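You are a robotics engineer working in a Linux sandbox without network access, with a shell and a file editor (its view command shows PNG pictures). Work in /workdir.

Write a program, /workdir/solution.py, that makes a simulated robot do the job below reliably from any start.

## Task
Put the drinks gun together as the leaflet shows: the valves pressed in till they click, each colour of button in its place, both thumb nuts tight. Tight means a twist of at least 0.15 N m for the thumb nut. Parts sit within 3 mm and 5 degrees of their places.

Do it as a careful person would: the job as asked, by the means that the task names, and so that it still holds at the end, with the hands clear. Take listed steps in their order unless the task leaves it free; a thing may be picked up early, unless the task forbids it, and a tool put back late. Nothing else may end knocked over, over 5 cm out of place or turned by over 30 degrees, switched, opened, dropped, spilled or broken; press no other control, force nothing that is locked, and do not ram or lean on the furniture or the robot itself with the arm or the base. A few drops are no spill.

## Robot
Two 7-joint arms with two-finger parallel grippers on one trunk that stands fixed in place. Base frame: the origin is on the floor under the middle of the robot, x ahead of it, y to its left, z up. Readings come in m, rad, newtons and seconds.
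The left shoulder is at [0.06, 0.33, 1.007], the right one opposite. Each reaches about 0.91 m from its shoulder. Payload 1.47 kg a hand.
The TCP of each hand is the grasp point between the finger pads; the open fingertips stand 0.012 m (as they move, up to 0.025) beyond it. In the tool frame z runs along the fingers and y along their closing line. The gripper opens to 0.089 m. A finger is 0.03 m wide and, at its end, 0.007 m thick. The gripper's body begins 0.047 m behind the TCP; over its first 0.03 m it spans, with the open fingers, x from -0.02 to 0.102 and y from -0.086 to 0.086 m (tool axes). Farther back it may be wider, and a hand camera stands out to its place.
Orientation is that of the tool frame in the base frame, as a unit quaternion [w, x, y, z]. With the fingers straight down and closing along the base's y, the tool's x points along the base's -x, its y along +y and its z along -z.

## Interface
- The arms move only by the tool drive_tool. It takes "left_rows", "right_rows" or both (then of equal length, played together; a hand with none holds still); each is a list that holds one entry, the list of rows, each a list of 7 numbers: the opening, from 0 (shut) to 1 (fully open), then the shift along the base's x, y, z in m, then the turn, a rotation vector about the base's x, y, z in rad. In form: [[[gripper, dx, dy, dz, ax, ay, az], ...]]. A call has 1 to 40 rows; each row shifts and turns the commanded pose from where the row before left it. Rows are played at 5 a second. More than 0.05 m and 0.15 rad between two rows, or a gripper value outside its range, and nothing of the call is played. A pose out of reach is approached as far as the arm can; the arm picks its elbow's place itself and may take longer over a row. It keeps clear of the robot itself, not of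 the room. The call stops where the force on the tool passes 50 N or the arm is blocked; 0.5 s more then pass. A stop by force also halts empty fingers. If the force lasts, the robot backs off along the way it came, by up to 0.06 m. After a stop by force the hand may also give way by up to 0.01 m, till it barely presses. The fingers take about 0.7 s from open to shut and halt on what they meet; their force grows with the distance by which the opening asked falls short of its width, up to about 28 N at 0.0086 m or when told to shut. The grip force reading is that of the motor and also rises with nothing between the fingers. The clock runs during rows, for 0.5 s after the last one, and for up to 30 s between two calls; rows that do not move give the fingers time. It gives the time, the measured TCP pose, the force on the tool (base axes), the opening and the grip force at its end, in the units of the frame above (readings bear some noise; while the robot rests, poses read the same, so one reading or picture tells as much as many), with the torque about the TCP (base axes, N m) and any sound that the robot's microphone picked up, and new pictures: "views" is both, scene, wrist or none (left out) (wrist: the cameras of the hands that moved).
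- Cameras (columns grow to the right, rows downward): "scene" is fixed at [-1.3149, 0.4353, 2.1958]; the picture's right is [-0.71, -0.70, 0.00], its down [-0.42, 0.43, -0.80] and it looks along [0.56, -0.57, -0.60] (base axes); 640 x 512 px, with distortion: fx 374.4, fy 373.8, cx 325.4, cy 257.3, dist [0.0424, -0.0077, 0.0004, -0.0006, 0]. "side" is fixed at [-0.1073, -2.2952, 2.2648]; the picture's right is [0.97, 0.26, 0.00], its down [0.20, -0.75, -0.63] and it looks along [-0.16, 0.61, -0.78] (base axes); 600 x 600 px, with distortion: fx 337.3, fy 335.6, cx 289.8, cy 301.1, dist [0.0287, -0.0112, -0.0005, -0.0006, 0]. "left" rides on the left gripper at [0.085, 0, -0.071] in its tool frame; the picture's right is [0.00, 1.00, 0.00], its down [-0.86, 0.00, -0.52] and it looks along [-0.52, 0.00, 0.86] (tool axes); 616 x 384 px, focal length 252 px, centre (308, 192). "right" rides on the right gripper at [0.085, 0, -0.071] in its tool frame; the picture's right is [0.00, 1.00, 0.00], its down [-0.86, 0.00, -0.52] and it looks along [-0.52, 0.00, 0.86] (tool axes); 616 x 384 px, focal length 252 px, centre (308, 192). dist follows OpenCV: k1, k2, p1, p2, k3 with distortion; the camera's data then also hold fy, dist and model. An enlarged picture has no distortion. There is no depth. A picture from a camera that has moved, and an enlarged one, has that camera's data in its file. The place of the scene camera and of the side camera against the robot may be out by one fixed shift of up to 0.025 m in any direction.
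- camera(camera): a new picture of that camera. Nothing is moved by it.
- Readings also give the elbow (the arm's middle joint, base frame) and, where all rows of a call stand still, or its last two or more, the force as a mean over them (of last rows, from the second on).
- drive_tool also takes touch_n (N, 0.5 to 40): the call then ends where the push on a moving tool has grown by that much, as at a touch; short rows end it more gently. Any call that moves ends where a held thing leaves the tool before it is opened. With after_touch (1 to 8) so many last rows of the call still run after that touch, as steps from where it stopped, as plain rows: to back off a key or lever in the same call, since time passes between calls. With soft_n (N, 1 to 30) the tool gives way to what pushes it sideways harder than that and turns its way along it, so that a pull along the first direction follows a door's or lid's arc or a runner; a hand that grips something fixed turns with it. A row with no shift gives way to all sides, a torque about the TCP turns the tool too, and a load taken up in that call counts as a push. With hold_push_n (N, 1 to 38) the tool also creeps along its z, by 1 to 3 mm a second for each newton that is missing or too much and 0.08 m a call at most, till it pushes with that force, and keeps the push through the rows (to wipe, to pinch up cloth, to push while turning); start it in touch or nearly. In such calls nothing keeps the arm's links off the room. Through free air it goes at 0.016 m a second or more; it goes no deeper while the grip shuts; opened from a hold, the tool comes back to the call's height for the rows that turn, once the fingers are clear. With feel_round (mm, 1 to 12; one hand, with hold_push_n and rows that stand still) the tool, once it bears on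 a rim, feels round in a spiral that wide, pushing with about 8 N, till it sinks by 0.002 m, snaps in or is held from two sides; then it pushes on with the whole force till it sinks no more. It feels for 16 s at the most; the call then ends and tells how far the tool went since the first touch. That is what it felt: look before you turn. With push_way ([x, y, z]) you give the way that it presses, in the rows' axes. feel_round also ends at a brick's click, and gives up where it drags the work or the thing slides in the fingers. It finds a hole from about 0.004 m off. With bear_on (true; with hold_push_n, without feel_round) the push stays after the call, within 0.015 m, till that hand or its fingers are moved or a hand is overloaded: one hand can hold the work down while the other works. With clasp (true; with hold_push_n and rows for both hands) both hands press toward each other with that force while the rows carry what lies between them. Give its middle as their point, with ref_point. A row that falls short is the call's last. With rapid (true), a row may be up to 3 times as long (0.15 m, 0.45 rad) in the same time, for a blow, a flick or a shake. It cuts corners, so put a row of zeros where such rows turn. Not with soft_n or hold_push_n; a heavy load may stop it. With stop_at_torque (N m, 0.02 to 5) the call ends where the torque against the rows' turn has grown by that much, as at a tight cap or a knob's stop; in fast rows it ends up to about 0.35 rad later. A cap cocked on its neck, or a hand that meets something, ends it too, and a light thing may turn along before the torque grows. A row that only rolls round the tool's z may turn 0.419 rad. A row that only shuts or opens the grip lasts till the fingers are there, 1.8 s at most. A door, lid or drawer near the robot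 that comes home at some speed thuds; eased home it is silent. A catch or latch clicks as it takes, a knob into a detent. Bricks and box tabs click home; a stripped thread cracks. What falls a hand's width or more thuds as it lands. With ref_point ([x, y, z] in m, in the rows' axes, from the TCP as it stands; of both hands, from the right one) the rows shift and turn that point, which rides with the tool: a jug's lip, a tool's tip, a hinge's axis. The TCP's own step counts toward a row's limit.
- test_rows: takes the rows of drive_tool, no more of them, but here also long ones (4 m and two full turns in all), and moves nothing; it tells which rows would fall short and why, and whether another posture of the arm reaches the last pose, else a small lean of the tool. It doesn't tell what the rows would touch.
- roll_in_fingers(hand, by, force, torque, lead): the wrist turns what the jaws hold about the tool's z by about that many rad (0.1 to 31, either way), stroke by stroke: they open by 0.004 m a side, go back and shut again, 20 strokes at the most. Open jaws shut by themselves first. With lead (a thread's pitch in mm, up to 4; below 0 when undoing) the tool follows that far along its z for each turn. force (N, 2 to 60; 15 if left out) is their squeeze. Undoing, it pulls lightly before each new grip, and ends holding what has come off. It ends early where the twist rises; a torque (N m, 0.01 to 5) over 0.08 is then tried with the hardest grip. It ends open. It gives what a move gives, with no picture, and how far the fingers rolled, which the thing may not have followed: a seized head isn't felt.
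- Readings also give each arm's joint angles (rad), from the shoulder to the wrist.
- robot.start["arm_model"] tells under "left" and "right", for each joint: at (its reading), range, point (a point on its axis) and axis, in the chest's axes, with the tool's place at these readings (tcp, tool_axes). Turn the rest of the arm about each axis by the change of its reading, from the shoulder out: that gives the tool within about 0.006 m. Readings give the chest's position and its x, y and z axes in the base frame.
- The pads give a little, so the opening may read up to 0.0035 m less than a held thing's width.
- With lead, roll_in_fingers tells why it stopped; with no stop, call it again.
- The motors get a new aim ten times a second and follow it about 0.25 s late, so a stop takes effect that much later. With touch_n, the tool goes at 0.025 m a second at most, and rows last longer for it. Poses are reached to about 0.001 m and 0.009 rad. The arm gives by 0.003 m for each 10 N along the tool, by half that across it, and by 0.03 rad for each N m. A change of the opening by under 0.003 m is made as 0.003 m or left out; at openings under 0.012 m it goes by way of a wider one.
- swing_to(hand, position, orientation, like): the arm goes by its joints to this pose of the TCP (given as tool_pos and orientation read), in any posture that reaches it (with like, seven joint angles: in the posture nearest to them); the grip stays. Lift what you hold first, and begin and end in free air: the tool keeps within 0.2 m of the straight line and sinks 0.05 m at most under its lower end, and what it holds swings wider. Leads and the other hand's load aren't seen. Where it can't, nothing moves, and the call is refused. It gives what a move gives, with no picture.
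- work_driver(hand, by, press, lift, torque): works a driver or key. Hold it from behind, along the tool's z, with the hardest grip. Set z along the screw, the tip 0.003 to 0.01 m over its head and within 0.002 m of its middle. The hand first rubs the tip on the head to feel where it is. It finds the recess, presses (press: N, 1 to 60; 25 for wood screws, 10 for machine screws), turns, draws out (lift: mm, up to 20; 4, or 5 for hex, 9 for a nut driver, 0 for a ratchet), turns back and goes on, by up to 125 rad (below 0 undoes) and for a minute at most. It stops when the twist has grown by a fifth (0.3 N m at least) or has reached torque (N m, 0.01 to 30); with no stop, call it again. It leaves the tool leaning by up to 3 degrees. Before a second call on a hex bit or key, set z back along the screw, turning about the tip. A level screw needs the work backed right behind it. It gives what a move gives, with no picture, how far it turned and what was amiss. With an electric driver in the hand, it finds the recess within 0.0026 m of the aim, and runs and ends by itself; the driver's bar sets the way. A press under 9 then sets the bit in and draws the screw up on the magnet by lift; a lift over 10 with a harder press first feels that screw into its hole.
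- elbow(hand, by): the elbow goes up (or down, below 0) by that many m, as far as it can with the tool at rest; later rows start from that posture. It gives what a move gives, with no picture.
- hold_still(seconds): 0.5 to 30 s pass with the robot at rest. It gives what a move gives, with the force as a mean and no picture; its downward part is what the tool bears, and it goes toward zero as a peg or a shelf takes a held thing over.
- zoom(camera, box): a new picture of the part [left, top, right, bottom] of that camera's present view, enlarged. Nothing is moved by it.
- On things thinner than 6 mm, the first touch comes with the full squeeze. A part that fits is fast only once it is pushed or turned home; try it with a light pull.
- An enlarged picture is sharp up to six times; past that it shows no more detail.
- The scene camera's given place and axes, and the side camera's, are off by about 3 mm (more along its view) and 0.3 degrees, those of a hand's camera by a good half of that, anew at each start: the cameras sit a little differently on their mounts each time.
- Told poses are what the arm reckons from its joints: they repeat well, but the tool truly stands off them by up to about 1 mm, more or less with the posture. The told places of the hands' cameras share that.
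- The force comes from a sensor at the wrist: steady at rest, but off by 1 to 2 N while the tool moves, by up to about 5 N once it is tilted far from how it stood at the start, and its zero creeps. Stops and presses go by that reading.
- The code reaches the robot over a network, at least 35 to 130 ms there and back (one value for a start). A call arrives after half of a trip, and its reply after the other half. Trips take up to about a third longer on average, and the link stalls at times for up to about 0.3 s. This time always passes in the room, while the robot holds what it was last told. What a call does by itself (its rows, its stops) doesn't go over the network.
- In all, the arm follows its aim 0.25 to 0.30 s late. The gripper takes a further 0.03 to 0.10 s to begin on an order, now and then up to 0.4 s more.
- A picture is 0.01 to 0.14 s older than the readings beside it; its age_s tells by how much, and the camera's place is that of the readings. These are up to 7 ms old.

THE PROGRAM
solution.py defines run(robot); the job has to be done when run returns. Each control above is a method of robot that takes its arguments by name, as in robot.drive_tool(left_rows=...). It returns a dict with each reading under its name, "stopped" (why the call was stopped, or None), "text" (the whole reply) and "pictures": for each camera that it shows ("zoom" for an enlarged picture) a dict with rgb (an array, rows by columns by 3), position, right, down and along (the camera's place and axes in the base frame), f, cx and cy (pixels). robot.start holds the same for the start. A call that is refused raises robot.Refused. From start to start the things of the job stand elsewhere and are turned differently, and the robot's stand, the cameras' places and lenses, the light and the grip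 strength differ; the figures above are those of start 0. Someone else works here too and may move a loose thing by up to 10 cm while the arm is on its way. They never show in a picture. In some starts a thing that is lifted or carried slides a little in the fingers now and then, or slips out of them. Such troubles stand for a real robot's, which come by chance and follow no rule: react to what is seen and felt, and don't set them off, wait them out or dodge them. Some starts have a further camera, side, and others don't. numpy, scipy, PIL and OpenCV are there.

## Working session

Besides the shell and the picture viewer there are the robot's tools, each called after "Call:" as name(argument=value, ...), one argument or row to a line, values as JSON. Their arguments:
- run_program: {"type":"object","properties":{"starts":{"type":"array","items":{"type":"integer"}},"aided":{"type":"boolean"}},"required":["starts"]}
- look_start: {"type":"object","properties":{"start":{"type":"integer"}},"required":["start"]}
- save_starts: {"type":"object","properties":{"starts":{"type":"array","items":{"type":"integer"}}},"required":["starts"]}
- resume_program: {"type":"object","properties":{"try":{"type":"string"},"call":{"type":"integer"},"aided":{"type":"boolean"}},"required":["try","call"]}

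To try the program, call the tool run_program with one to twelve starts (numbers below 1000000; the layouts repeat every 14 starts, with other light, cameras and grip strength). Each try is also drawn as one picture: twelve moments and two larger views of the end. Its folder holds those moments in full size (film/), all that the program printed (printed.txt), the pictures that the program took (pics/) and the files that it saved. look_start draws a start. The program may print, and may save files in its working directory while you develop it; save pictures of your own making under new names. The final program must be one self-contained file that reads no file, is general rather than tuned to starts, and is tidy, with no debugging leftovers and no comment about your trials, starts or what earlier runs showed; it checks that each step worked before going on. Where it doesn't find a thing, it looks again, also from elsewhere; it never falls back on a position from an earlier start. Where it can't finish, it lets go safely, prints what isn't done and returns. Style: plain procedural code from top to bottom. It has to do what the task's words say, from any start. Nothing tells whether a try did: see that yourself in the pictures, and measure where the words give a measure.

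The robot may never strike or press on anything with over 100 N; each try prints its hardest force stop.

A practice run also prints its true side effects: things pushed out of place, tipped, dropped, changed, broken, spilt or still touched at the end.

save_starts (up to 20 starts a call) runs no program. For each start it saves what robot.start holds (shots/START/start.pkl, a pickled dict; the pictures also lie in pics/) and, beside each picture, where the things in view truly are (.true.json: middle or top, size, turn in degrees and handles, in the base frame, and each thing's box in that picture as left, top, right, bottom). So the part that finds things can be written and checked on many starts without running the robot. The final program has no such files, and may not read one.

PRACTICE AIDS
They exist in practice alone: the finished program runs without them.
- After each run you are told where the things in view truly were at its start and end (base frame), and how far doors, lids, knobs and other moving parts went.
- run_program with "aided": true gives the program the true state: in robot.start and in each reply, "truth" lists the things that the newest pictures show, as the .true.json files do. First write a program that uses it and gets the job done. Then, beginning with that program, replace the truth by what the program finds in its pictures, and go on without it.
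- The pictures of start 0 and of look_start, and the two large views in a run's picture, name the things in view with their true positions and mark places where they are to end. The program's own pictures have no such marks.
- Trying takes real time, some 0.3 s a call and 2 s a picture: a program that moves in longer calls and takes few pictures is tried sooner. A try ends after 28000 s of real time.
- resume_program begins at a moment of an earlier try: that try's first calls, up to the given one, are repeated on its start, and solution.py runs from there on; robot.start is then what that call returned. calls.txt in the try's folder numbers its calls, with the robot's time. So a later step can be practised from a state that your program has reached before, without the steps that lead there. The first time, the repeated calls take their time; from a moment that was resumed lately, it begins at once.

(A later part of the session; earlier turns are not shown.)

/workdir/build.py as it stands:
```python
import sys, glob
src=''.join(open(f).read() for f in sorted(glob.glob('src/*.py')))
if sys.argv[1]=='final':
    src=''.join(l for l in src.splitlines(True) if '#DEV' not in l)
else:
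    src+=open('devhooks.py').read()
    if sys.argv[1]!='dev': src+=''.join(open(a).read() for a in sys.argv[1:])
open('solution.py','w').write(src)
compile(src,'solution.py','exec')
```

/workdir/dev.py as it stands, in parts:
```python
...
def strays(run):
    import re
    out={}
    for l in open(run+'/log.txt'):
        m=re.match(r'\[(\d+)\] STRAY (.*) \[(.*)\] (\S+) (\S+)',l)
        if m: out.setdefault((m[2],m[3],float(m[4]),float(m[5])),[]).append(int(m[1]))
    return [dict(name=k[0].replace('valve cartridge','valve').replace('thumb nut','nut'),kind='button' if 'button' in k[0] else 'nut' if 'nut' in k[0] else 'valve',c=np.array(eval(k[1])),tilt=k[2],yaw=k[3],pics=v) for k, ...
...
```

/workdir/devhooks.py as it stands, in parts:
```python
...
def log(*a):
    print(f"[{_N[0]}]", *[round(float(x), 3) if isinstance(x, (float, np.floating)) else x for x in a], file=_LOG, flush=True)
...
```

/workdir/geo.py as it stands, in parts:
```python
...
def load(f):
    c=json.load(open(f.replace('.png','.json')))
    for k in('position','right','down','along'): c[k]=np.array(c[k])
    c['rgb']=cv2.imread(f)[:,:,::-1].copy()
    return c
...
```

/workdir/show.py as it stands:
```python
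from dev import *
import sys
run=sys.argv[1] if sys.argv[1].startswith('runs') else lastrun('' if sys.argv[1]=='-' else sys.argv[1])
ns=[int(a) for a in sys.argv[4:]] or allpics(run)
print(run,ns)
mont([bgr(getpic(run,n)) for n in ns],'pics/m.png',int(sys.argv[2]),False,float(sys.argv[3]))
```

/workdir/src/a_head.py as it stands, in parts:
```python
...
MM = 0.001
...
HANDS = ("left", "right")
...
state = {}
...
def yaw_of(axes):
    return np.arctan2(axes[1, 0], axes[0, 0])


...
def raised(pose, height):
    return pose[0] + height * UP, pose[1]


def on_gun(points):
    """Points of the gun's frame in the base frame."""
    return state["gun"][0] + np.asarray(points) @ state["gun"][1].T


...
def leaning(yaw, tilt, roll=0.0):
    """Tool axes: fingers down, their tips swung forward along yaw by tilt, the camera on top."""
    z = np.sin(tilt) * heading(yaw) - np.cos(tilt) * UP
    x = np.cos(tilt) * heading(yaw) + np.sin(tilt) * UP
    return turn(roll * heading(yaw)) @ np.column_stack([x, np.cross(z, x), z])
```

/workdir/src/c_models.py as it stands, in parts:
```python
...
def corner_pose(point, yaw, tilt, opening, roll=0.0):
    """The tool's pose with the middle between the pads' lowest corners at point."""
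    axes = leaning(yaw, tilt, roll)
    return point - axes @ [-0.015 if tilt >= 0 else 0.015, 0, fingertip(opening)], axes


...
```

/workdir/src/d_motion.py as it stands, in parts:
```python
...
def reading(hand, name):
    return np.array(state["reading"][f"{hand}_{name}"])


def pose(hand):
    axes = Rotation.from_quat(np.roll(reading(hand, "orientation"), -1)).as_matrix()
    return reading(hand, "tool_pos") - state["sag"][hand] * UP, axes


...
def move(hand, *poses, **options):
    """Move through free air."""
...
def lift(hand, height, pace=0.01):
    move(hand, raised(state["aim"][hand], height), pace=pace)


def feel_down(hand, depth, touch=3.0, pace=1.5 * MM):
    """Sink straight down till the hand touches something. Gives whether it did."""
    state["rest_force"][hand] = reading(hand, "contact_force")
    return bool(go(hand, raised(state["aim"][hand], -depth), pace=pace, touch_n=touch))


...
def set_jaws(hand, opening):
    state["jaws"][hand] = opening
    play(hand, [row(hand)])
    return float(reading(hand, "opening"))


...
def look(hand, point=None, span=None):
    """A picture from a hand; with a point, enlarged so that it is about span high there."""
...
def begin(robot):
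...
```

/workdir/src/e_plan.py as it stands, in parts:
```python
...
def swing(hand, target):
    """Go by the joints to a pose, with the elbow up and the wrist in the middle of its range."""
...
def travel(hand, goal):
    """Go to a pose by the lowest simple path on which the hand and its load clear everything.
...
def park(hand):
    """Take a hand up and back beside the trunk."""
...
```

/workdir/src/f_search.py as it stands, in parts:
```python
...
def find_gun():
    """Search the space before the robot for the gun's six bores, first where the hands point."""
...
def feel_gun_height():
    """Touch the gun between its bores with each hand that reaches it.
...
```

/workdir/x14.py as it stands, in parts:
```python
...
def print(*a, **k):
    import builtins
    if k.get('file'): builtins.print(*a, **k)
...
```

```bash
cd /workdir && for r in runs/026_start* runs/028_start1 runs/028_start4; do echo -n "$r: "; ./L $r | grep -B1 "top " | grep -A1 -E "w 1[12]\.[0-9] " | grep top | sed -E 's/.*top (True|False) \[ ?[^ ]+ +[^ ]+ +([^ ]+) ?\]/\2/' | tr '\n' ' '; echo; done; ./L runs/028_start1 | awk -F'[][]' '$2>=940 && $2<=1001' | cut -c1-200
```

```text
runs/026_start28: [445] drive l 8 {'touch_n': 3.0} t 602.6 [803.4 17.3 871.7] F [0.0, -0.4, -0.2] M [0.02, -0.08, 0.06] w 11.6 0.1 stopped in row 7 (left hand): touch 1.25 [459] drive l 8 {'touch_n': 3.0} t 629.4 [803.6 17.6 870.7] F [0.2, -0.1, 0.3] M [-0.02, -0.02, 0.02] w 12.2 0.1 stopped in row 8 (left hand): touch 0.25 [483] drive l 8 {'touch_n': 3.0} t 669.2 [802.4 15.8 870.3] F [-0.2, 0.0, 0.0] M [-0.03, -0.08, 0.02] w 12.2 0.0 stopped in row 8 (left hand): touch -0.15 [521] drive l 8 {'touch_n': 3.0} t 748.4 [698.3 16.9 870.1] F [0.0, 0.0, 0.1] M [-0.04, -0.09, 0.02] w 12.2 0.0 stopped in row 8 (left hand): touch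 0.11 [545] drive l 8 {'touch_n': 3.0} t 787.0 [698.7 17.2 869.9] F [-0.1, 0.4, -0.2] M [-0.08, -0.09, -0.01] w 12.2 0.0 stopped in row 8 (left hand): touch -0.09 
runs/026_start29: [502] drive r 8 {'touch_n': 3.0} t 647.3 [700.3 12.5 869.8] F [0.0, 1.3, 0.4] M [-0.15, 0.02, -0.13] w 12.4 0.1 stopped in row 8 (right hand): touch -0.15 [545] drive l 8 {'touch_n': 3.0} t 733.7 [801.6 15.6 871.8] F [-1.1, -0.5, 1.0] M [0.07, -0.09, 0.08] w 11.6 0.1 stopped in row 6 (left hand): touch 1.85 [569] drive l 8 {'touch_n': 3.0} t 778.6 [801.5 15.2 870.4] F [-0.6, -0.8, 1.0] M [0.12, -0.05, 0.1] w 12.4 0.0 stopped in row 8 (left hand): touch 0.45 
runs/026_start30: [435] drive r 8 {'touch_n': 3.0} t 572.1 [700.1 13. 870.8] F [0.7, 0.6, 0.5] M [-0.08, 0.07, -0.03] w 12.0 0.1 stopped in row 8 (right hand): touch -0.05 [484] drive r 8 {'touch_n': 3.0} t 667.5 [801. 11. 870.1] F [1.3, 0.4, 0.4] M [-0.03, 0.11, 0.01] w 12.4 0.0 stopped in row 8 (right hand): touch -0.29 
runs/026_start31: [438] drive l 8 {'touch_n': 3.0} t 582.7 [802.3 15. 872.7] F [-0.8, 1.0, 0.8] M [-0.12, -0.09, -0.06] w 12.5 0.1 stopped in row 7 (left hand): touch 2.55 [452] drive l 8 {'touch_n': 3.0} t 616.0 [802.4 14. 870.9] F [-0.7, 0.7, 1.2] M [-0.1, -0.03, -0.05] w 12.5 0.0 stopped in row 8 (left hand): touch 0.75 [475] drive l 8 {'touch_n': 3.0} t 654.0 [801.7 14.8 870.1] F [-0.5, 1.4, 0.7] M [-0.15, -0.04, -0.1] w 11.6 0.0 stopped in row 8 (left hand): touch -0.05 [514] drive l 8 {'touch_n': 3.0} t 733.0 [700.6 15.2 871.4] F [-0.6, 1.0, 0.5] M [-0.11, -0.07, -0.07] w 12.5 0.0 stopped in row 8 (left hand): touch 1.25 [539] drive l 8 {'touch_n': 3.0} t 775.0 [700.3 15. 869.8] F [-0.6, 1.3, 0.8] M [-0.14, -0.04, -0.12] w 12.5 0.1 stopped in row 8 (left hand): touch -0.35 
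runs/026_start32: 
runs/026_start33: [437] drive l 8 {'touch_n': 3.0} t 576.2 [801.6 15.8 870.2] F [-0.1, 0.0, 0.9] M [0.03, 0.06, 0.02] w 12.3 0.0 stopped in row 8 (left hand): touch 0.95 [461] drive l 8 {'touch_n': 3.0} t 615.4 [801.4 15.7 869.2] F [-0.1, -0.1, 1.0] M [0.04, 0.04, 0.04] w 12.1 0.1 stopped in row 8 (left hand): touch -0.05 [500] drive l 8 {'touch_n': 3.0} t 693.4 [699.3 15.6 869.4] F [-0.3, 0.0, 0.8] M [0.02, 0.04, 0.04] w 12.3 0.1 stopped in row 8 (left hand): touch 0.15 [523] drive l 8 {'touch_n': 3.0} t 728.8 [700.2 16.8 869.1] F [-0.1, 0.2, 1.0] M [-0.01, 0.03, 0.02] w 11.7 0.1 stopped in row 8 (left hand): touch -0.15 
runs/026_start34: [433] drive r 8 {'touch_n': 3.0} t 577.9 [699.7 15.5 869.9] F [-1.3, -1.7, 1.1] M [0.19, -0.12, 0.1] w 12.4 0.0 stopped in row 8 (right hand): touch 0.15 [483] drive r 8 {'touch_n': 3.0} t 675.9 [799.8 13.7 869.3] F [-1.2, -1.3, 1.0] M [0.13, -0.1, 0.05] w 11.6 0.1 stopped in row 8 (right hand): touch 0.01 
runs/026_start35: [428] drive l 8 {'touch_n': 3.0} t 556.4 [803.1 14.5 871.1] F [0.1, -0.2, 1.1] M [0.0, 0.07, 0.01] w 12.1 0.0 stopped in row 7 (left hand): touch 1.25 [452] drive l 8 {'touch_n': 3.0} t 596.9 [803.1 13.9 869.8] F [0.5, -0.5, 0.9] M [0.02, 0.07, 0.03] w 12.4 0.0 stopped in row 8 (left hand): touch -0.05 [490] drive l 8 {'touch_n': 3.0} t 676.1 [701.3 15.1 870.8] F [0.5, 0.1, 1.2] M [-0.02, 0.14, -0.04] w 11.6 0.1 stopped in row 8 (left hand): touch 0.95 [513] drive l 8 {'touch_n': 3.0} t 714.3 [700.4 15.3 869.9] F [0.1, -0.1, 1.0] M [0.01, 0.06, 0.0] w 12.4 0.1 stopped in row 8 (left hand): touch 0.05 
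runs/026_start36: [506] drive r 8 {'touch_n': 3.0} t 693.8 [701.6 12.8 871. ] F [0.1, 0.4, 0.4] M [-0.05, 0.0, -0.03] w 11.5 0.0 stopped in row 7 (right hand): touch 1.35 [554] drive r 8 {'touch_n': 3.0} t 786.6 [801.1 11.5 870.8] F [0.3, 0.4, 0.9] M [-0.02, -0.03, -0.05] w 12.6 0.0 stopped in row 8 (right hand): touch 1.61 
runs/026_start37: [416] drive l 8 {'touch_n': 3.0} t 574.5 [801.8 16.9 871.4] F [0.3, 0.1, 0.7] M [-0.01, 0.02, -0.01] w 11.9 0.0 stopped in row 8 (left hand): touch 1.35 [430] drive l 8 {'touch_n': 3.0} t 601.8 [801.9 17.2 870.5] F [0.2, 0.4, 0.9] M [-0.02, 0.02, -0.02] w 12.2 0.0 stopped in row 8 (left hand): touch 0.45 [454] drive l 8 {'touch_n': 3.0} t 641.5 [801.7 16.3 870.2] F [0.5, 0.3, 0.6] M [-0.01, 0.04, -0.01] w 12.2 0.1 stopped in row 8 (left hand): touch 0.15 [491] drive l 8 {'touch_n': 3.0} t 721.8 [700.6 15.5 871.4] F [0.3, 0.0, 0.4] M [-0.04, 0.0, -0.01] w 12.2 0.4 stopped in row 7 (left hand): touch 1.35 [515] drive l 8 {'touch_n': 3.0} t 765.2 [700.2 16.5 870.2] F [0.5, -0.1, 0.3] M [-0.01, 0.02, -0.01] w 12.2 0.0 stopped in row 8 (left hand): touch 0.15 
runs/026_start38: [435] drive l 8 {'touch_n': 3.0} t 594.9 [803.7 16.8 872.3] F [0.1, 0.1, 0.7] M [-0.04, 0.0, 0.02] w 12.2 0.1 stopped in row 8 (left hand): touch 1.85 [449] drive l 8 {'touch_n': 3.0} t 624.0 [803.6 16.4 870.8] F [0.5, -0.1, 0.7] M [-0.02, 0.04, 0.01] w 12.2 0.1 stopped in row 8 (left hand): touch 0.35 [472] drive l 8 {'touch_n': 3.0} t 660.9 [804. 15.9 870.5] F [0.0, 0.0, 0.7] M [-0.02, 0.02, 0.03] w 11.5 0.0 stopped in row 8 (left hand): touch 0.05 [509] drive l 8 {'touch_n': 3.0} t 738.7 [698.2 16.6 870.8] F [0.1, -0.1, 0.9] M [-0.02, 0.02, 0.04] w 12.2 0.1 stopped in row 8 (left hand): touch 0.81 [532] drive l 8 {'touch_n': 3.0} t 777.6 [697.7 18.2 870.2] F [0.4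, 0.2, 0.9] M [-0.05, 0.06, 0.0] w 12.2 0.1 stopped in row 8 (left hand): touch 0.21 
runs/026_start39: [697] drive r 8 {'touch_n': 3.0} t 857.1 [701.1 13.5 870.5] F [0.2, -0.8, 0.5] M [0.07, 0.01, 0.03] w 11.7 0.0 stopped in row 8 (right hand): touch 0.25 [746] drive r 8 {'touch_n': 3.0} t 949.0 [801.1 11.8 869.8] F [0.4, -0.8, 0.3] M [0.09, -0.01, 0.06] w 12.5 0.1 stopped in row 8 (right hand): touch 0.01 
runs/028_start1: [908] drive r 8 {'touch_n': 3.0} t 1225.5 [700. 12.7 870. ] F [0.2, 0.1, -0.4] M [0.0, -0.1, -0.01] w 12.4 0.2 stopped in row 8 (right hand): touch 0.15 [987] drive l 8 {'touch_n': 3.0} t 1358.2 [803.7 17.7 870.6] F [1.2, -0.4, 0.3] M [0.05, 0.11, 0.0] w 12.4 0.0 stopped in row 8 (left hand): touch -1.15 -1.85 -2.55 -2.75 [1196] drive l 8 {'touch_n': 3.0} t 1732.5 [802.8 16.6 868.9] F [1.3, -0.6, 0.7] M [0.13, 0.17, 0.0] w 12.4 0.1 stopped in row 8 (left hand): touch -2.85 
runs/028_start4: [776] drive r 8 {'touch_n': 3.0} t 1005.9 [702.4 14.1 871. ] F [-0.2, 0.8, 0.0] M [-0.1, -0.04, -0.08] w 11.6 0.0 stopped in row 8 (right hand): touch 0.15 [818] drive l 8 {'touch_n': 3.0} t 1090.1 [803. 16.1 871.8] F [-0.4, -0.2, 0.9] M [0.03, -0.01, -0.04] w 12.4 0.0 stopped in row 7 (left hand): touch 1.15 [842] drive l 8 {'touch_n': 3.0} t 1131.6 [803.6 16. 870.9] F [-0.3, -0.8, 0.6] M [0.06, -0.06, 0.0] w 12.4 0.0 stopped in row 8 (left hand): touch 0.25 
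[941] test ['every row is in reach', "{'every row is in reach': ''}"]
[942] drive r 8 t 1269.1 [ 638.3 -163.8 815.9] F [0.72, -0.27, -1.48] M [-0.01, -0.11, 0.01] w 88.8 0.1 
[944] test ['every row is in reach', "{'every row is in reach': ''}"]
[945] drive r 14 t 1272.9 [638.4 196.6 815.9] F [0.65, 0.04, -1.18] M [0.01, -0.13, 0.02] w 88.8 0.1 
[947] test ['every row is in reach', "{'every row is in reach': ''}"]
[948] drive r 8 t 1275.5 [473.5 141.2 925.4] F [-0.63, -0.58, -1.01] M [0.01, -0.07, 0.02] w 88.8 0.2 
[950] test ['every row is in reach', "{'every row is in reach': ''}"]
[951] drive r 7 t 1277.9 [653.3 141.4 926. ] F [0.63, -0.06, -1.37] M [0.01, -0.1, 0.03] w 88.8 0.0 
[953] test ['every row is in reach', "{'every row is in reach': ''}"]
[954] drive r 6 t 1280.4 [724.2 19.9 920.5] F [0.23, -0.49, -1.1] M [0.03, -0.1, 0.04] w 88.8 0.1 
[956] test ['every row is in reach', "{'every row is in reach': ''}"]
[957] drive r 6 t 1282.6 [ 724. -109.7 920.3] F [0.01, -0.55, -0.94] M [0.04, -0.08, 0.04] w 88.8 0.0 
[958] locate nut [800.62 19.43 836.7 ] [805.5 14.2 836.5] [0. 0. 1.] 0.655 gap 1.744 False
[959] TRUTH red bu[0.78, 0.027, 0.819]t0y-94.0 yellow[0.779, 0.002, 0.819]t0y-95.0 green [0.755, 0.028, 0.819]t0y87.0 orange[0.755, 0.003, 0.819]t0y87.0 white [0.73, 0.028, 0.82]t0y-90.0 blue b[0.73, 
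[960] drive r 1 t 1287.6 [ 724.4 -110.4 954.6] F [0.1, -0.5, -1.0] M [0.04, -0.1, 0.04] w 88.8 0.0 
[961] swing r 0 t 1291.2 [ 359.8 -380. 1036.2] F [0.1, -0.4, -1.1] M [0.03, -0.09, 0.03] w 88.8 0.2 
[962] test ['every row is in reach', "{'every row is in reach': ''}"]
[963] drive l 15 t 1295.2 [694.1 16.6 890.8] F [1.43, -0.47, -0.39] M [0.07, 0.09, 0.04] w 88.8 0.1 
[964] gun [ 0.22 -0.25 0. ] 0.0 0.62 [755.05 15.79 805.33]
[965] test ['every row is in reach', "{'every row is in reach': ''}"]
[966] drive l 5 t 1297.1 [803. 16.9 906.8] F [1.8, -0.47, -0.06] M [0.05, 0.1, 0.04] w 28.8 0.0 
[967] drive l 9 {'touch_n': 5} t 1299.6 [802.8 16.4 867. ] F [0.9, -0.5, -0.2] M [0.07, 0.08, 0.07] w 28.8 0.1 
[968] drive l 1 t 1300.6 [802.8 16.5 867.1] F [0.99, -0.56, 0.11] M [0.06, 0.11, 0.07] w 22.3 27.7 
[969] drive l 9 {'stop_at_torque': 0.25} t 1303.1 [804.5 18.7 866.5] F [-0.6, -1.2, 2.0] M [0.13, 0.15, -0.03] w 22.3 27.8 
[970] drive l 4 t 1304.5 [804.7 18.7 866.8] F [-1.09, -0.58, -5.15] M [0.08, 0.09, -0.03] w 22.3 27.7 
[970] pull -5.9 [ 0.39 0.09 -0.3 ]
[971] drive l 1 t 1305.4 [804.8 18.6 866.5] F [-3.0, 0.4, -3.5] M [0.12, 0.22, -0.06] w 22.3 27.7 
[972] drive l 1 t 1306.9 [804.9 18.7 866.7] F [0.57, -0.46, -0.8] M [0.05, 0.11, -0.03] w 29.3 0.0 
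[973] drive l 4 t 1308.3 [803.6 18.4 862.6] F [1.2, -0.1, 0.0] M [0.04, 0.14, -0.03] w 29.3 0.0 
[974] drive l 40 t 1317.0 [809.4 10. 862.7] F [0.9, 2.5, 0.1] M [0.12, 0.1, 0.01] w 29.5 1.3 
[975] drive l 40 t 1325.7 [793.1 17.2 862.5] F [1.6, 1.9, -0.7] M [0.12, 0.1, 0.06] w 29.5 1.0 
[976] drive l 40 t 1334.3 [805. 21.1 862.8] F [1.4, -3.6, -0.4] M [-0.02, 0.12, 0.01] w 29.5 1.1 
[977] drive l 40 t 1343.0 [809.5 9.6 863.3] F [0.8, 2.4, 0.1] M [0.11, 0.08, 0.01] w 29.5 1.1 
[978] drive l 5 t 1344.7 [803.8 18.6 862.3] F [1.2, -0.6, -0.2] M [0.09, 0.14, 0.01] w 29.3 0.0 
[979] drive l 5 t 1346.5 [803.1 16.7 863.4] F [0.8, -0.1, -0.1] M [0.04, 0.09, 0.01] w 29.3 0.0 
[980] drive l 1 t 1347.6 [803.1 16.5 863.2] F [0.85, -0.45, -0.22] M [0.06, 0.1, 0.01] w 22.3 28.0 
[981] drive l 8 {'stop_at_torque': 0.22} t 1349.9 [803.6 18.9 862.6] F [0.6, -1.6, -0.2] M [0.06, -0.01, -0.01] w 22.3 27.4 
[981] stroke 0.22 False -0.805
[982] drive l 1 t 1351.0 [804.1 19.7 863. ] F [0.89, -0.55, -0.28] M [0.01, 0.11, -0.05] w 29.3 0.1 
[983] drive l 4 t 1352.4 [803.2 17.9 884.4] F [1.2, -0.5, -0.3] M [0.07, 0.12, 0.01] w 29.3 0.1 
[984] drive l 3 t 1353.7 [804.1 17.7 887.1] F [0.99, -0.38, -0.28] M [0.06, 0.11, 0.0] w 12.4 0.2 
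[985] drive l 2 t 1354.8 [804.2 17.3 880.9] F [1.1, -0.5, -0.4] M [0.05, 0.11, 0.01] w 12.4 0.0 
[986] drive l 2 t 1355.8 [804.2 17.4 880.9] F [1.1, -0.4, -0.2] M [0.05, 0.12, 0.01] w 12.4 0.1 
[987] drive l 8 {'touch_n': 3.0} t 1358.2 [803.7 17.7 870.6] F [1.2, -0.4, 0.3] M [0.05, 0.11, 0.0] w 12.4 0.0 stopped in row 8 (left hand): touch
[987] top True [ 0.54 0.7 -1.15]
[988] drive l 1 t 1359.1 [803.6 18.1 881.7] F [0.6, -0.4, -0.2] M [0.06, 0.08, 0.01] w 12.4 0.1 
[989] drive l 1 t 1360.2 [803.4 18.1 884. ] F [0.9, -0.37, -0.29] M [0.05, 0.06, 0.01] w 29.3 0.0 
[990] drive l 3 t 1361.4 [803.6 18. 862.2] F [1.0, -0.5, 0.1] M [0.07, 0.13, 0.01] w 29.3 0.0 
[991] drive l 27 t 1367.5 [803.3 18.4 862. ] F [1.1, -0.2, -0.4] M [0.02, 0.12, -0.03] w 29.3 0.1 
[992] drive l 5 t 1369.1 [803.7 17.1 862.8] F [0.6, -0.6, -0.1] M [0.08, 0.07, 0.06] w 29.3 0.0 
[993] drive l 1 t 1370.2 [802.8 16.7 862.6] F [-0.16, -0.44, 0.19] M [0.06, 0.12, 0.04] w 22.1 28.3 
[994] drive l 8 {'stop_at_torque': 0.22} t 1372.5 [804.3 19.5 862.1] F [0.1, -1.3, -0.2] M [0.14, 0.08, -0.02] w 22.1 28.1 
[994] stroke 0.22 False -0.802
[995] drive l 1 t 1373.5 [804.4 20.2 862.2] F [1.09, -0.69, -0.19] M [0.05, 0.12, -0.05] w 29.3 0.0 
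[996] drive l 4 t 1375.1 [803.4 19.4 883.9] F [1.0, -0.6, 0.2] M [0.09, 0.13, 0.01] w 29.3 0.1 
[997] drive l 3 t 1376.4 [804.6 18.2 886.1] F [1.08, -0.29, -0.13] M [0.05, 0.12, -0.01] w 12.0 0.1 
[998] drive l 2 t 1377.5 [804.7 18.1 880. ] F [1.3, -0.2, -0.2] M [0.03, 0.14, -0.02] w 12.0 0.1 
[999] drive l 2 t 1378.5 [803.4 17.3 879.8] F [1.1, -0.2, -0.3] M [0.03, 0.13, -0.04] w 12.0 0.0 
[1000] drive l 8 {'touch_n': 3.0} t 1380.8 [803.8 17.3 869.9] F [1.1, -0.5, 1.9] M [0.07, 0.12, -0.01] w 12.0 0.1 
[1000] top False [ 0.64 0.3 -1.85]
[1000] TROUBLE nut it is not in its place
[1001] drive l 6 t 1382.6 [805.5 19. 914.6] F [1.0, -0.3, -0.4] M [0.04, 0.09, -0.01] w 12.0 0.0 
```

```bash
cd /workdir && grep -H "gun height" runs/026_start*/log.txt runs/027_start*/log.txt runs/028_start*/log.txt | sed -E 's/runs\///; s/\/log.txt//' | awk '{printf "%s %s %s %s | ", $1,$4,$5,$6; if (NR%3==0) print ""}'; echo; ./L runs/028_start1 | awk -F'[][]' '$2>=5 && $2<=24' | cut -c1-200
```

```text
026_start28:[11] 804.026   | 026_start29:[11] 803.526   | 026_start30:[11] 804.426   | 
026_start31:[11] 803.726   | 026_start32:[11] 801.626   | 026_start33:[11] 802.826   | 
026_start34:[11] 803.326   | 026_start35:[11] 803.426   | 026_start36:[11] 803.226   | 
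026_start37:[11] 803.626   | 026_start38:[11] 804.026   | 026_start39:[11] 803.826   | 
027_start10:[13] left 803.126 2.618 | 027_start10:[20] right 803.126 -0.5 | 027_start12:[13] right 802.326 1.793 | 
027_start12:[20] left 802.326 1.3 | 027_start13:[15] left 803.726 0.628 | 027_start2:[13] right 803.226 1.338 | 
027_start2:[20] left 803.226 0.1 | 027_start3:[13] right 803.326 2.306 | 027_start3:[20] left 803.326 0.4 | 
027_start8:[13] left 803.426 2.068 | 027_start8:[20] right 803.426 0.1 | 028_start1:[13] left 805.326 2.22 | 
028_start1:[20] right 805.326 -1.9 | 028_start4:[13] right 804.426 1.727 | 028_start4:[20] left 804.426 -0.2 | 
028_start5:[13] right 804.526 2.681 | 028_start5:[20] left 804.526 -1.4 | 028_start6:[13] left 803.326 2.1 | 
028_start6:[20] right 803.326 -0.4 | 
[5] mount left [ 84.84 0.3 -71.26] 0.717
[6] patterns [(0.73, array([0.76, 0.01, 0.8 ])), (0.73, array([0.76, 0.01, 0.8 ])), (0.34, array([0.77, 0.03, 0.8 ])), (0.33, array([0.74, 0.03, 0.8 ])), (0.32, array([ 0.74, -0.07, 0.8 ])), (0.31, ar
[7] test ['every row is in reach', "{'every row is in reach': ''}"]
[8] drive l 5 t 12.4 [668.1 15. 919.4] F [0.49, -0.59, -0.22] M [0.07, 0.03, 0.04] w 88.8 0.1 
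[9] gun_at [756.36 15.03 803.11] 0.43 0.791 [0.51 0.84]
[10] test ['every row is in reach', "{'every row is in reach': ''}"]
[11] drive l 5 t 15.5 [765.8 14.5 891.8] F [0.9, -0.68, 0.02] M [0.06, 0.02, 0.06] w 0.0 22.5 
[12] drive l 3 t 16.9 [765.1 14.7 840.3] F [0.2, -0.3, -0.2] M [0.04, 0.01, 0.04] w 0.0 22.5 
[13] drive l 13 {'touch_n': 3.0} t 19.1 [765.3 14.6 834.1] F [0.2, -0.3, 0.9] M [0.04, 0.05, 0.03] w 0.0 22.3 stopped in row 8 (left hand): touch
[13] gun height left 805.326 2.22
[14] drive l 3 t 20.3 [765.4 14.8 884.2] F [-0.1, -0.8, -0.1] M [0.1, -0.02, 0.09] w 0.0 22.3 
[15] drive l 2 t 21.5 [765.1 14.5 956.5] F [0.4, -0.6, 0.1] M [0.08, 0.05, 0.06] w 88.8 0.0 
[16] swing l 0 t 25.0 [ 359.5 379.3 1035.9] F [0.0, -0.2, 0.0] M [0.03, 0.0, 0.01] w 88.8 0.1 
[17] test ['every row is in reach', "{'every row is in reach': ''}"]
[18] drive r 17 t 29.2 [766. 14.8 894.6] F [0.95, 0.22, 0.17] M [-0.03, -0.01, 0.0] w 0.0 18.5 
[19] drive r 3 t 30.6 [765.9 14.8 841.8] F [0.1, 0.1, 0.0] M [-0.03, 0.0, -0.02] w 0.0 18.7 
[20] drive r 13 {'touch_n': 3.0} t 33.3 [766. 15.1 832.2] F [0.1, -0.2, 0.9] M [0.0, 0.01, 0.01] w 0.0 19.2 stopped in row 10 (right hand): touch
[20] gun height right 805.326 -1.9
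[21] drive r 3 t 34.6 [765.7 14.5 881.8] F [-0.1, 0.0, 0.0] M [-0.02, -0.02, 0.0] w 0.0 19.1 
[22] test ['every row is in reach', "{'every row is in reach': ''}"]
[23] drive r 7 t 36.8 [ 656.2 -111.2 924.7] F [-0.39, -0.28, 0.13] M [-0.02, 0.0, -0.01] w 88.8 0.1 
[24] mount right [ 82.99 -1.95 -67.41] 0.697
```

```bash
cd /workdir && ./L runs/028_start1 | grep -E "pressed|\] top|stroke|TROUBLE|CHECK" | cut -c1-100 | tr '\n' ';' ; echo; ./L runs/028_start1 | grep TRUTH | tail -3 | cut -c1-900; grep -E "^\[(13|987|1000|1196|47|6[0-9])\]" runs/028_start1/log.txt | grep -E "touch" | sed -E 's/.*(j \[[^]]*\]).*/\1/'
```

```text
[40] CHECKPOINT b0;[66] top True [0.53 0.1 5.37];[70] pressed True -0.029;[74] CHECKPOINT b1;[96] top True [-0.11 -0.83 6.47];[99] pressed True -0.329;[103] CHECKPOINT b2;[125] top True [0.77 0.2 6.57];[128] pressed True -0.329;[132] CHECKPOINT b3;[155] top True [ 0.22 -0.47 5.37];[158] pressed True -0.429;[162] CHECKPOINT b4;[185] top True [ 0.88 -0.22 6.27];[189] pressed True 0.171;[193] CHECKPOINT b5;[216] top True [ 0.32 -0.29 5.57];[220] pressed True -0.629;[224] CHECKPOINT b6;[247] top True [ 0.15 -0.43 0.56];[251] CHECKPOINT b7;[270] CHECKPOINT b8;[290] CHECKPOINT b9;[300] TROUBLE green button dropped;[338] TROUBLE green button the part slipped out of the fingers;[502] CHECKPOINT b10;[512] TROUBLE orange button dropped;[606] CHECKPOINT b11;[625] CHECKPOINT b12;[637] TROUBLE blue button dropped;[670] CHECKPOINT b13;[696] top True [ 0.49 -0.29 0.49];[700] CHECKPOINT b14;[708] TROUBLE nut the part slipped out of the fingers;[792] TROUBLE nut dropped;[892] stroke 0.22 True -0.416;[897] stroke 0.22 True -0.177;[902] stroke 0.22 True -0.023;[908] top True [-0.08 0.31 0.15];[913] CHECKPOINT b15;[930] TROUBLE nut dropped;[981] stroke 0.22 False -0.805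;[987] top True [ 0.54 0.7 -1.15];[994] stroke 0.22 False -0.802;[1000] top False [ 0.64 0.3 -1.85];[1000] TROUBLE nut it is not in its place;[1050] stroke 0.22 True -0.226;[1055] stroke 0.22 True -0.111;[1060] stroke 0.22 True -0.142;[1066] top False [ 0.36 -0.06 -2.55];[1066] TROUBLE nut it is not in its place;[1114] stroke 0.22 True -0.173;[1119] stroke 0.22 True -0.158;[1124] stroke 0.22 True -0.168;[1130] top False [-0.04 -0.14 -2.75];[1130] TROUBLE nut it is not in its place;[1180] stroke 0.22 True -0.166;[1185] stroke 0.22 True 0.0;[1190] stroke 0.22 True -0.021;[1196] top True [-0.29 -0.33 -2.85];[1201] CHECKPOINT b16;
[1028] TRUTH red bu[0.781, 0.028, 0.819]t0y-91.0 yellow[0.78, 0.003, 0.819]t0y-90.0 green [0.756, 0.028, 0.819]t0y88.0 orange[0.755, 0.003, 0.819]t0y89.0 white [0.73, 0.028, 0.82]t0y-91.0 blue b[0.73, 0.003, 0.819]t0y-89.0 retain[0.755, 0.015, 0.806]t0y-90.0 face p[0.756, 0.015, 0.814]t0y-90.0 valve [0.73, 0.028, 0.804]t0y-109.0 valve [0.755, 0.028, 0.803]t0y-98.0 valve [0.78, 0.028, 0.803]t0y-97.0 valve [0.73, 0.003, 0.803]t0y-112.0 valve [0.755, 0.003, 0.803]t0y-113.0 valve [0.78, 0.003, 0.803]t0y-112.0 thumb [0.806, 0.015, 0.831]t0y-151.0 thumb [0.704, 0.015, 0.83]t0y-132.0
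[1094] TRUTH red bu[0.781, 0.028, 0.819]t0y-91.0 yellow[0.78, 0.003, 0.819]t0y-90.0 green [0.755, 0.028, 0.819]t0y88.0 orange[0.755, 0.003, 0.819]t0y91.0 white [0.73, 0.028, 0.82]t0y-91.0 blue b[0.73, 0.003, 0.819]t0y-90.0 retain[0.755, 0.014, 0.806]t0y-91.0 face p[0.756, 0.015, 0.814]t0y-91.0 valve [0.73, 0.027, 0.804]t0y-109.0 valve [0.755, 0.027, 0.803]t0y-98.0 valve [0.78, 0.027, 0.803]t0y-97.0 valve [0.73, 0.002, 0.803]t0y-113.0 valve [0.755, 0.002, 0.803]t0y-114.0 valve [0.78, 0.002, 0.803]t0y-112.0 thumb [0.806, 0.014, 0.83]t0y-113.0 thumb [0.704, 0.015, 0.83]t0y-132.0
[1158] TRUTH red bu[0.78, 0.027, 0.819]t0y-92.0 yellow[0.78, 0.002, 0.819]t0y-90.0 green [0.755, 0.027, 0.819]t0y85.0 orange[0.755, 0.002, 0.819]t0y89.0 white [0.73, 0.027, 0.82]t0y-91.0 blue b[0.73, 0.003, 0.819]t0y-92.0 retain[0.755, 0.014, 0.806]t0y-91.0 face p[0.755, 0.015, 0.814]t0y-91.0 valve [0.73, 0.027, 0.804]t0y-109.0 valve [0.755, 0.027, 0.803]t0y-98.0 valve [0.78, 0.027, 0.803]t0y-97.0 valve [0.73, 0.002, 0.803]t0y-113.0 valve [0.755, 0.002, 0.803]t0y-114.0 valve [0.78, 0.002, 0.803]t0y-112.0 thumb [0.806, 0.014, 0.83]t0y-115.0 thumb [0.704, 0.015, 0.83]t0y-132.0
j [-2.21 -1.02  2.48  1.36  0.44  0.34  0.34]
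j [-0.09  1.2   0.95  1.14 -1.24  0.62  0.48]
j [-0.08  1.13  0.83  1.13 -1.14  0.59  0.54]
j [-0.07  1.12  0.81  1.13 -1.12  0.58  0.54]
j [-0.02  1.08  0.7   1.14 -1.01  0.54  0.52]
```

```bash
cd /workdir && cat > t22.py <<'E'
import re,sys,glob,numpy as np
for r in sys.argv[1:]:
    seq={'l':[], 'r':[]}
    for l in open(r+'/log.txt'):
        m=re.match(r'\[(\d+)\]\s+(drive|swing) (\w) .* t [\d.]+ \[([^]]*)\].* j \[([^]]*)\]',l)
        if m:
            j=np.array(m[5].split(),float); p=np.array(m[4].split(),float)
            tag='S%.1f'%j[1] if m[2]=='swing' else ('+' if j[1]>0 else '-') if 'touch_n' in l else None
            if tag and (not seq[m[3]] or seq[m[3]][-1]!=tag): seq[m[3]].append(tag)
    print(r,' '.join(seq['l']),' | ',' '.join(seq['r']))
E
python3 t22.py runs/026_start* runs/028_start*; python3 - <<'E'
import pickle
s=pickle.load(open('/workdir/shots/0/start.pkl','rb'))
for h in('left','right'):
    m=s['arm_model'][h]; print(m['range']); print(m['at']); print(m['axis']); print(m['point'])
E
grep -h swing runs/028_start1/log.txt | sed -E 's/.*(swing .) .* t [0-9.]+ (\[[^]]*\]).*(j \[[^]]*\]).*/\1 \2 \3/' | head
```

```text
runs/026_start28 S-1.1 - S-1.1  |  S-1.1
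runs/026_start29 S-1.1 - S-1.1 + S-1.1  |  S-1.1 + S-1.1
runs/026_start30 S-1.1 - S-1.1  |  S-1.1 + S-1.1
runs/026_start31 S-1.1 + S-1.1  |  S-1.1 - S-1.1
runs/026_start32 S-1.1 - S-1.1  |  S-1.1 + S-1.1 + S-1.1 + S-1.1 + S-1.1 + S-1.1 + S-1.1 + S-1.1
runs/026_start33 S-1.1 - S-1.1 - S-1.1  |  S-1.1 - S-1.1
runs/026_start34 S-1.1  |  S-1.1 - S-1.1
runs/026_start35 S-1.1 + S-1.1 + S-1.1  |  S-1.1 + S-1.1 + S-1.1
runs/026_start36 S-1.1 - S-0.1 + S-1.1  |  S-1.1 + S-1.1
runs/026_start37 S-1.1 + S-1.1  |  S-1.1
runs/026_start38 S-1.1 + S-1.1  |  S-1.1 - S-1.1
runs/026_start39 S-1.1 + S-1.1  |  S-1.1 - S-1.1 + S-1.1
runs/028_start1 S-1.1 - S-1.1 + S-1.1 + S-1.1 + S-1.1 + S-1.1 + S-1.1  |  S-1.1 + S-0.7 S-1.1 + S0.3 + S0.3 + S-1.1
runs/028_start4 S-1.1 + S-1.1 + S-1.1  |  S-1.1 + S-1.1 + S-1.1 + S-1.1 + S-1.1 + S-1.1
runs/028_start5 S-1.1 + S-1.1  |  S-1.1 - S-1.1
runs/028_start6 S-1.1 - S-1.1 + S-1.1  |  S-1.1 + - S-0.7 S-0.8 S-1.1 + - S-1.1 + S-1.1
[[-3.05433, 3.05433], [-2.02458, 2.05949], [-3.05433, 3.05433], [-0.05236, 3.15905], [-3.05433, 3.05433], [-1.65806, 3.10669], [-3.05433, 3.05433]]
[1.20934, -0.54873, -0.50056, 2.0848, -0.25203, 1.54881, -2.36265]
[[0.0, 0.0, -1.0], [0.9354, 0.3536, 0.0], [0.1845, -0.4879, -0.8532], [0.6758, 0.6932, -0.2503], [-0.7121, 0.7018, 0.0209], [0.7019, 0.7123, -0.0011], [0.0, 0.0015, 1.0]]
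[[0.06, 0.33, 0.0], [0.06, 0.33, 0.0], [0.0059, 0.473, 0.25], [0.0434, 0.4451, 0.274], [0.302, 0.2175, 0.3419], [0.302, 0.2175, 0.3419], [0.3562, 0.164, 0.2449]]
[[-3.05433, 3.05433], [-2.02458, 2.05949], [-3.05433, 3.05433], [-0.05236, 3.15905], [-3.05433, 3.05433], [-1.65806, 3.10669], [-3.05433, 3.05433]]
[0.97302, -0.34959, -0.30369, 2.00119, -0.10332, 1.47602, -2.44521]
[[0.0, 0.0, 1.0], [-0.8266, 0.5628, 0.0], [-0.1928, -0.2832, 0.9395], [-0.6306, 0.7694, 0.1025], [0.7637, 0.6386, -0.0949], [-0.6415, 0.7672, -0.0002], [-0.0001, -0.0003, -1.0]]
[[0.06, -0.33, 0.0], [0.06, -0.33, 0.0], [0.0035, -0.413, 0.2753], [0.043, -0.3829, 0.2924], [0.3153, -0.1656, 0.3367], [0.3153, -0.1656, 0.3367], [0.3736, -0.1169, 0.2396]]
swing l [ 360.2  379.7 1036.6] j [-0.3  -1.06  0.06  2.79  0.21  0.94 -0.35]
swing r [ 359.6 -380.1 1036.8] j [-0.27 -1.06  0.03  2.79  0.18  0.93 -0.33]
swing l [ 359.5  379.3 1035.9] j [-0.3  -1.06  0.05  2.79  0.21  0.94 -0.35]
swing r [ 430.6 -324.3  955.4] j [-0.39 -0.74  0.48  2.85  0.64  0.49 -0.43]
swing r [ 359.7 -380.1 1036.6] j [-0.28 -1.06  0.03  2.79  0.18  0.93 -0.33]
swing l [ 359.8  379.5 1036.1] j [-0.3  -1.06  0.06  2.79  0.22  0.94 -0.35]
swing r [ 652.4 -111.5  967.5] j [ 0.71  0.26 -0.34  1.93 -0.26  0.48  0.6 ]
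swing r [ 651.6 -110.7  966.8] j [ 0.75  0.26 -0.38  1.94 -0.23  0.47  0.59]
swing r [ 359.6 -380.4 1036.6] j [-0.28 -1.06  0.04  2.79  0.18  0.93 -0.33]
swing l [ 359.7  379.3 1036.8] j [-0.3  -1.06  0.06  2.79  0.21  0.94 -0.35]
```

```bash
cd /workdir && cat > t23.py <<'E'
import re,sys,glob,numpy as np,collections
D=collections.defaultdict(list)
for r in sys.argv[1:]:
    kind=None
    for l in open(r+'/log.txt'):
        m=re.match(r'\[\d+\] PLAN (?:\w+ )?(valve|button|retainer|plate|nut)',l) or re.match(r'\[\d+\] PLAN (valve|retainer|nut)',l)
        if m: kind=m[1]
        m=re.match(r'\[\d+\] (in|pressed \w+) (\S+)',l)
        if m: D[kind,m[1]].append(float(m[2]))
        m=re.match(r'\[\d+\] top True \[(.*)\]',l)
        if m: D[kind,'top'].append(float(m[1].split()[2]))
for k,v in D.items(): print(k,len(v),np.round(np.percentile(v,[0,5,25,50,75,95,100]),1))
E
python3 t23.py runs/026_start* runs/028_start*; python3 show.py runs/026_start28 2 1.0 9 6
```

```text
('valve', 'in') 99 [ 4.2  4.7  5.1  5.4  5.8  7.2 14.8]
('valve', 'top') 96 [4.9 5.2 5.4 5.6 5.8 7.3 9.1]
('valve', 'pressed True') 96 [-0.9 -0.7 -0.4 -0.2  0.1  0.8  2.1]
('retainer', 'in') 14 [3.1 3.1 3.6 4.4 4.8 6.3 6.8]
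('retainer', 'top') 14 [-0.4  0.   0.5  0.6  0.7  0.9  1. ]
('button', 'in') 83 [0.3 1.4 1.8 2.  2.5 3.2 3.4]
('plate', 'in') 13 [1.2 1.5 2.2 3.  3.6 5.8 8.1]
('plate', 'top') 51 [0.3 0.5 1.9 3.  3.1 3.2 3.3]
('nut', 'in') 27 [5.3 5.6 5.8 6.  6.1 7.9 9.2]
('nut', 'top') 45 [-2.8 -0.3 -0.   0.2  1.   1.8  2.6]
runs/026_start28 [9, 6]
```

```bash
cd /workdir && for r in runs/026_start* runs/028_start{1,4}; do echo -n "$r: "; ./L $r | awk '/PLAN face/{f=1} /CHECKPOINT b14/{f=0} f' | grep -E "\] (top|in|left|seated|TROUBLE)" | sed -E 's/^\[[0-9]+\] //; s/top True \[ ?[^ ]+ +[^ ]+ +([^ ]+) ?\]/T\1/; s/^in ([^ ]+).*/in \1/; s/seated.*\] /s/; s/left ([0-9]+) /\1:/' | tr '\n' ' '; echo; done; for r in runs/026_start* runs/028_start{1,4}; do echo -n "$r: "; ./L $r | awk '/CHECKPOINT b14/{f=1} f' | grep -E "\] (in |pull|PLAN)" | sed -E 's/^\[[0-9]+\] //; s/^(in|pull) ([^ ]+).*/\1 \2/; s/PLAN nut (\w).*/|\1/' | tr '\n' ' '; echo; done
```

```text
runs/026_start28: 3:14.797 4:4.397 4:4.197 5:3.597 in 3.597 T0.56 s0.649 
runs/026_start29: 3:3.48 in 3.48 T0.59 s0.623 
runs/026_start30: 3:3.185 in 3.185 T0.26 s0.72 
runs/026_start31: 3:15.049 4:1.249 in 1.249 T0.46 s0.699 
runs/026_start32: 3:4.686 4:4.286 4:4.186 5:4.186 6:4.086 in 4.286 T3.06 T3.26 T2.96 T3.06 T2.86 TROUBLE face plate it does not lie flat on its seat T2.86 T2.96 T3.16 T3.06 TROUBLE face plate the part slipped out of the fingers T2.96 T2.96 T2.96 T2.96 T2.96 TROUBLE face plate it does not lie flat on its seat T2.96 T3.16 T3.06 T3.06 T2.96 TROUBLE face plate it does not lie flat on its seat T3.06 T3.26 T3.06 T2.96 T3.06 TROUBLE face plate it does not lie flat on its seat T2.76 T2.76 T3.06 T3.16 T3.06 TROUBLE face plate it does not lie flat on its seat T3.06 T2.86 T3.26 T3.06 T3.06 TROUBLE face plate it does not lie flat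 on its seat 
runs/026_start33: 3:2.451 in 2.451 T0.5 s0.682 
runs/026_start34: 3:2.165 in 2.165 T0.59 s0.692 
runs/026_start35: 3:18.682 4:2.382 in 2.382 T0.49 s0.654 
runs/026_start36: 3:2.246 in 2.246 T1.96 T1.96 T2.06 T1.86 T2.16 s0.623 
runs/026_start37: 3:10.221 4:1.721 in 1.721 T0.6 s0.665 
runs/026_start38: 3:8.844 4:8.244 4:8.044 5:8.144 6:8.044 in 8.144 T0.5 s0.632 
runs/026_start39: 3:3.011 in 3.011 T0.56 s0.717 
runs/028_start1: 3:13.514 4:3.814 in 3.814 T0.49 s0.719 
runs/028_start4: TROUBLE face plate dropped T0.36 s0.732 
runs/026_start28: |l in 5.307 pull -4.7 |l in 5.902 pull -4.0 
runs/026_start29: |r in 5.7 pull -3.9 |l in 6.3 pull -4.2 
runs/026_start30: |r in 5.9 pull -5.4 |r in 6.0 pull -5.1 
runs/026_start31: |l in 8.5 in 9.195 in 5.846 pull -5.1 |l in 6.0 pull -4.6 
runs/026_start32: 
runs/026_start33: |l in 5.8 pull -3.7 |l in 6.032 pull -2.5 
runs/026_start34: |r in 6.091 pull -4.0 |r in 6.101 pull -5.0 
runs/026_start35: |l in 6.0 pull -4.9 |l in 6.399 pull -4.8 
runs/026_start36: |r in 6.103 pull -3.2 |r in 5.5 pull -3.0 
runs/026_start37: |l in 5.898 pull -4.5 |l in 5.693 pull -4.0 
runs/026_start38: |l in 6.099 pull -2.0 |l in 5.904 pull -3.6 
runs/026_start39: |r in 5.998 pull -4.9 |r in 5.703 pull -4.2 
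runs/028_start1: |r |r |r in 6.403 pull -4.1 |l pull -5.9 pull -5.7 pull -6.1 
runs/028_start4: |r |r |r in 5.809 pull -3.8 |l in 5.805 pull -5.2 
```

View /workdir/pics/m.png

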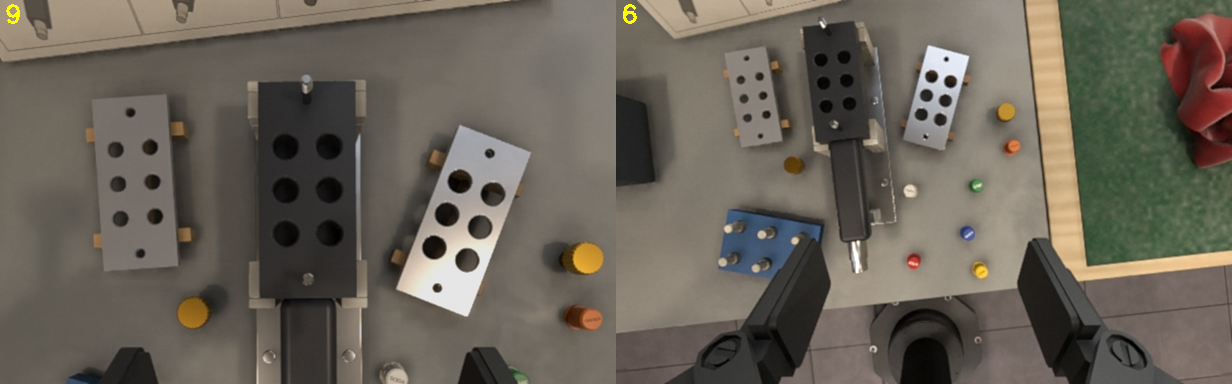

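```bash
cd /workdir && cat > x16.py <<'E'
def run(robot):
    begin(robot)
    state["wanted"]=[]
    find_gun(); feel_gun_height()
    hand=state['working']
    for x,y in ((12.5,0),(-80,0),(-100,0),(-100,5),(-130,0),(-12.5,0),(-100,0),(12.5,0)):
        target = corner_pose(on_gun([x * MM, y*MM, 0]), yaw_of(state["gun"][1]), 0.66, 0.0)
        state["jaws"][hand] = 0.0
        travel(hand, raised(target, 0.06))
        move(hand, raised(target, 8 * MM), settle=1)
        t=feel_down(hand, 18 * MM)
        print(hand,x,y,t,round((pose(hand)[0][2] - target[0][2])/MM-0.4,2), reading(hand,'joint angles')[1])
        lift(hand,0.05,pace=0.025)
    # photograph the left gripper from the right one
    for h in HANDS: park(h)
    state['jaws']['left'] = 0.023
    swing('left', (np.array([0.52, 0.12, 1.0]), leaning(0, 0.6))); set_jaws('left', 0.023)
    for pos,yaw,tilt in (([0.5,-0.12,1.0],1.3,1.5),([0.5,-0.15,1.0],1.2,1.3),([0.48,-0.12,1.03],1.0,1.3),([0.45,-0.12,1.05],1.0,1.2)):
        try:
            swing('right',(np.array(pos),leaning(yaw,tilt)))
        except Trouble as t:
            print(t); continue
        pic=look('right'); _pk.dump(pose('left'), open('left.pkl', 'wb'))
E
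python3 build.py x16.py
```

```text
(no output)
```

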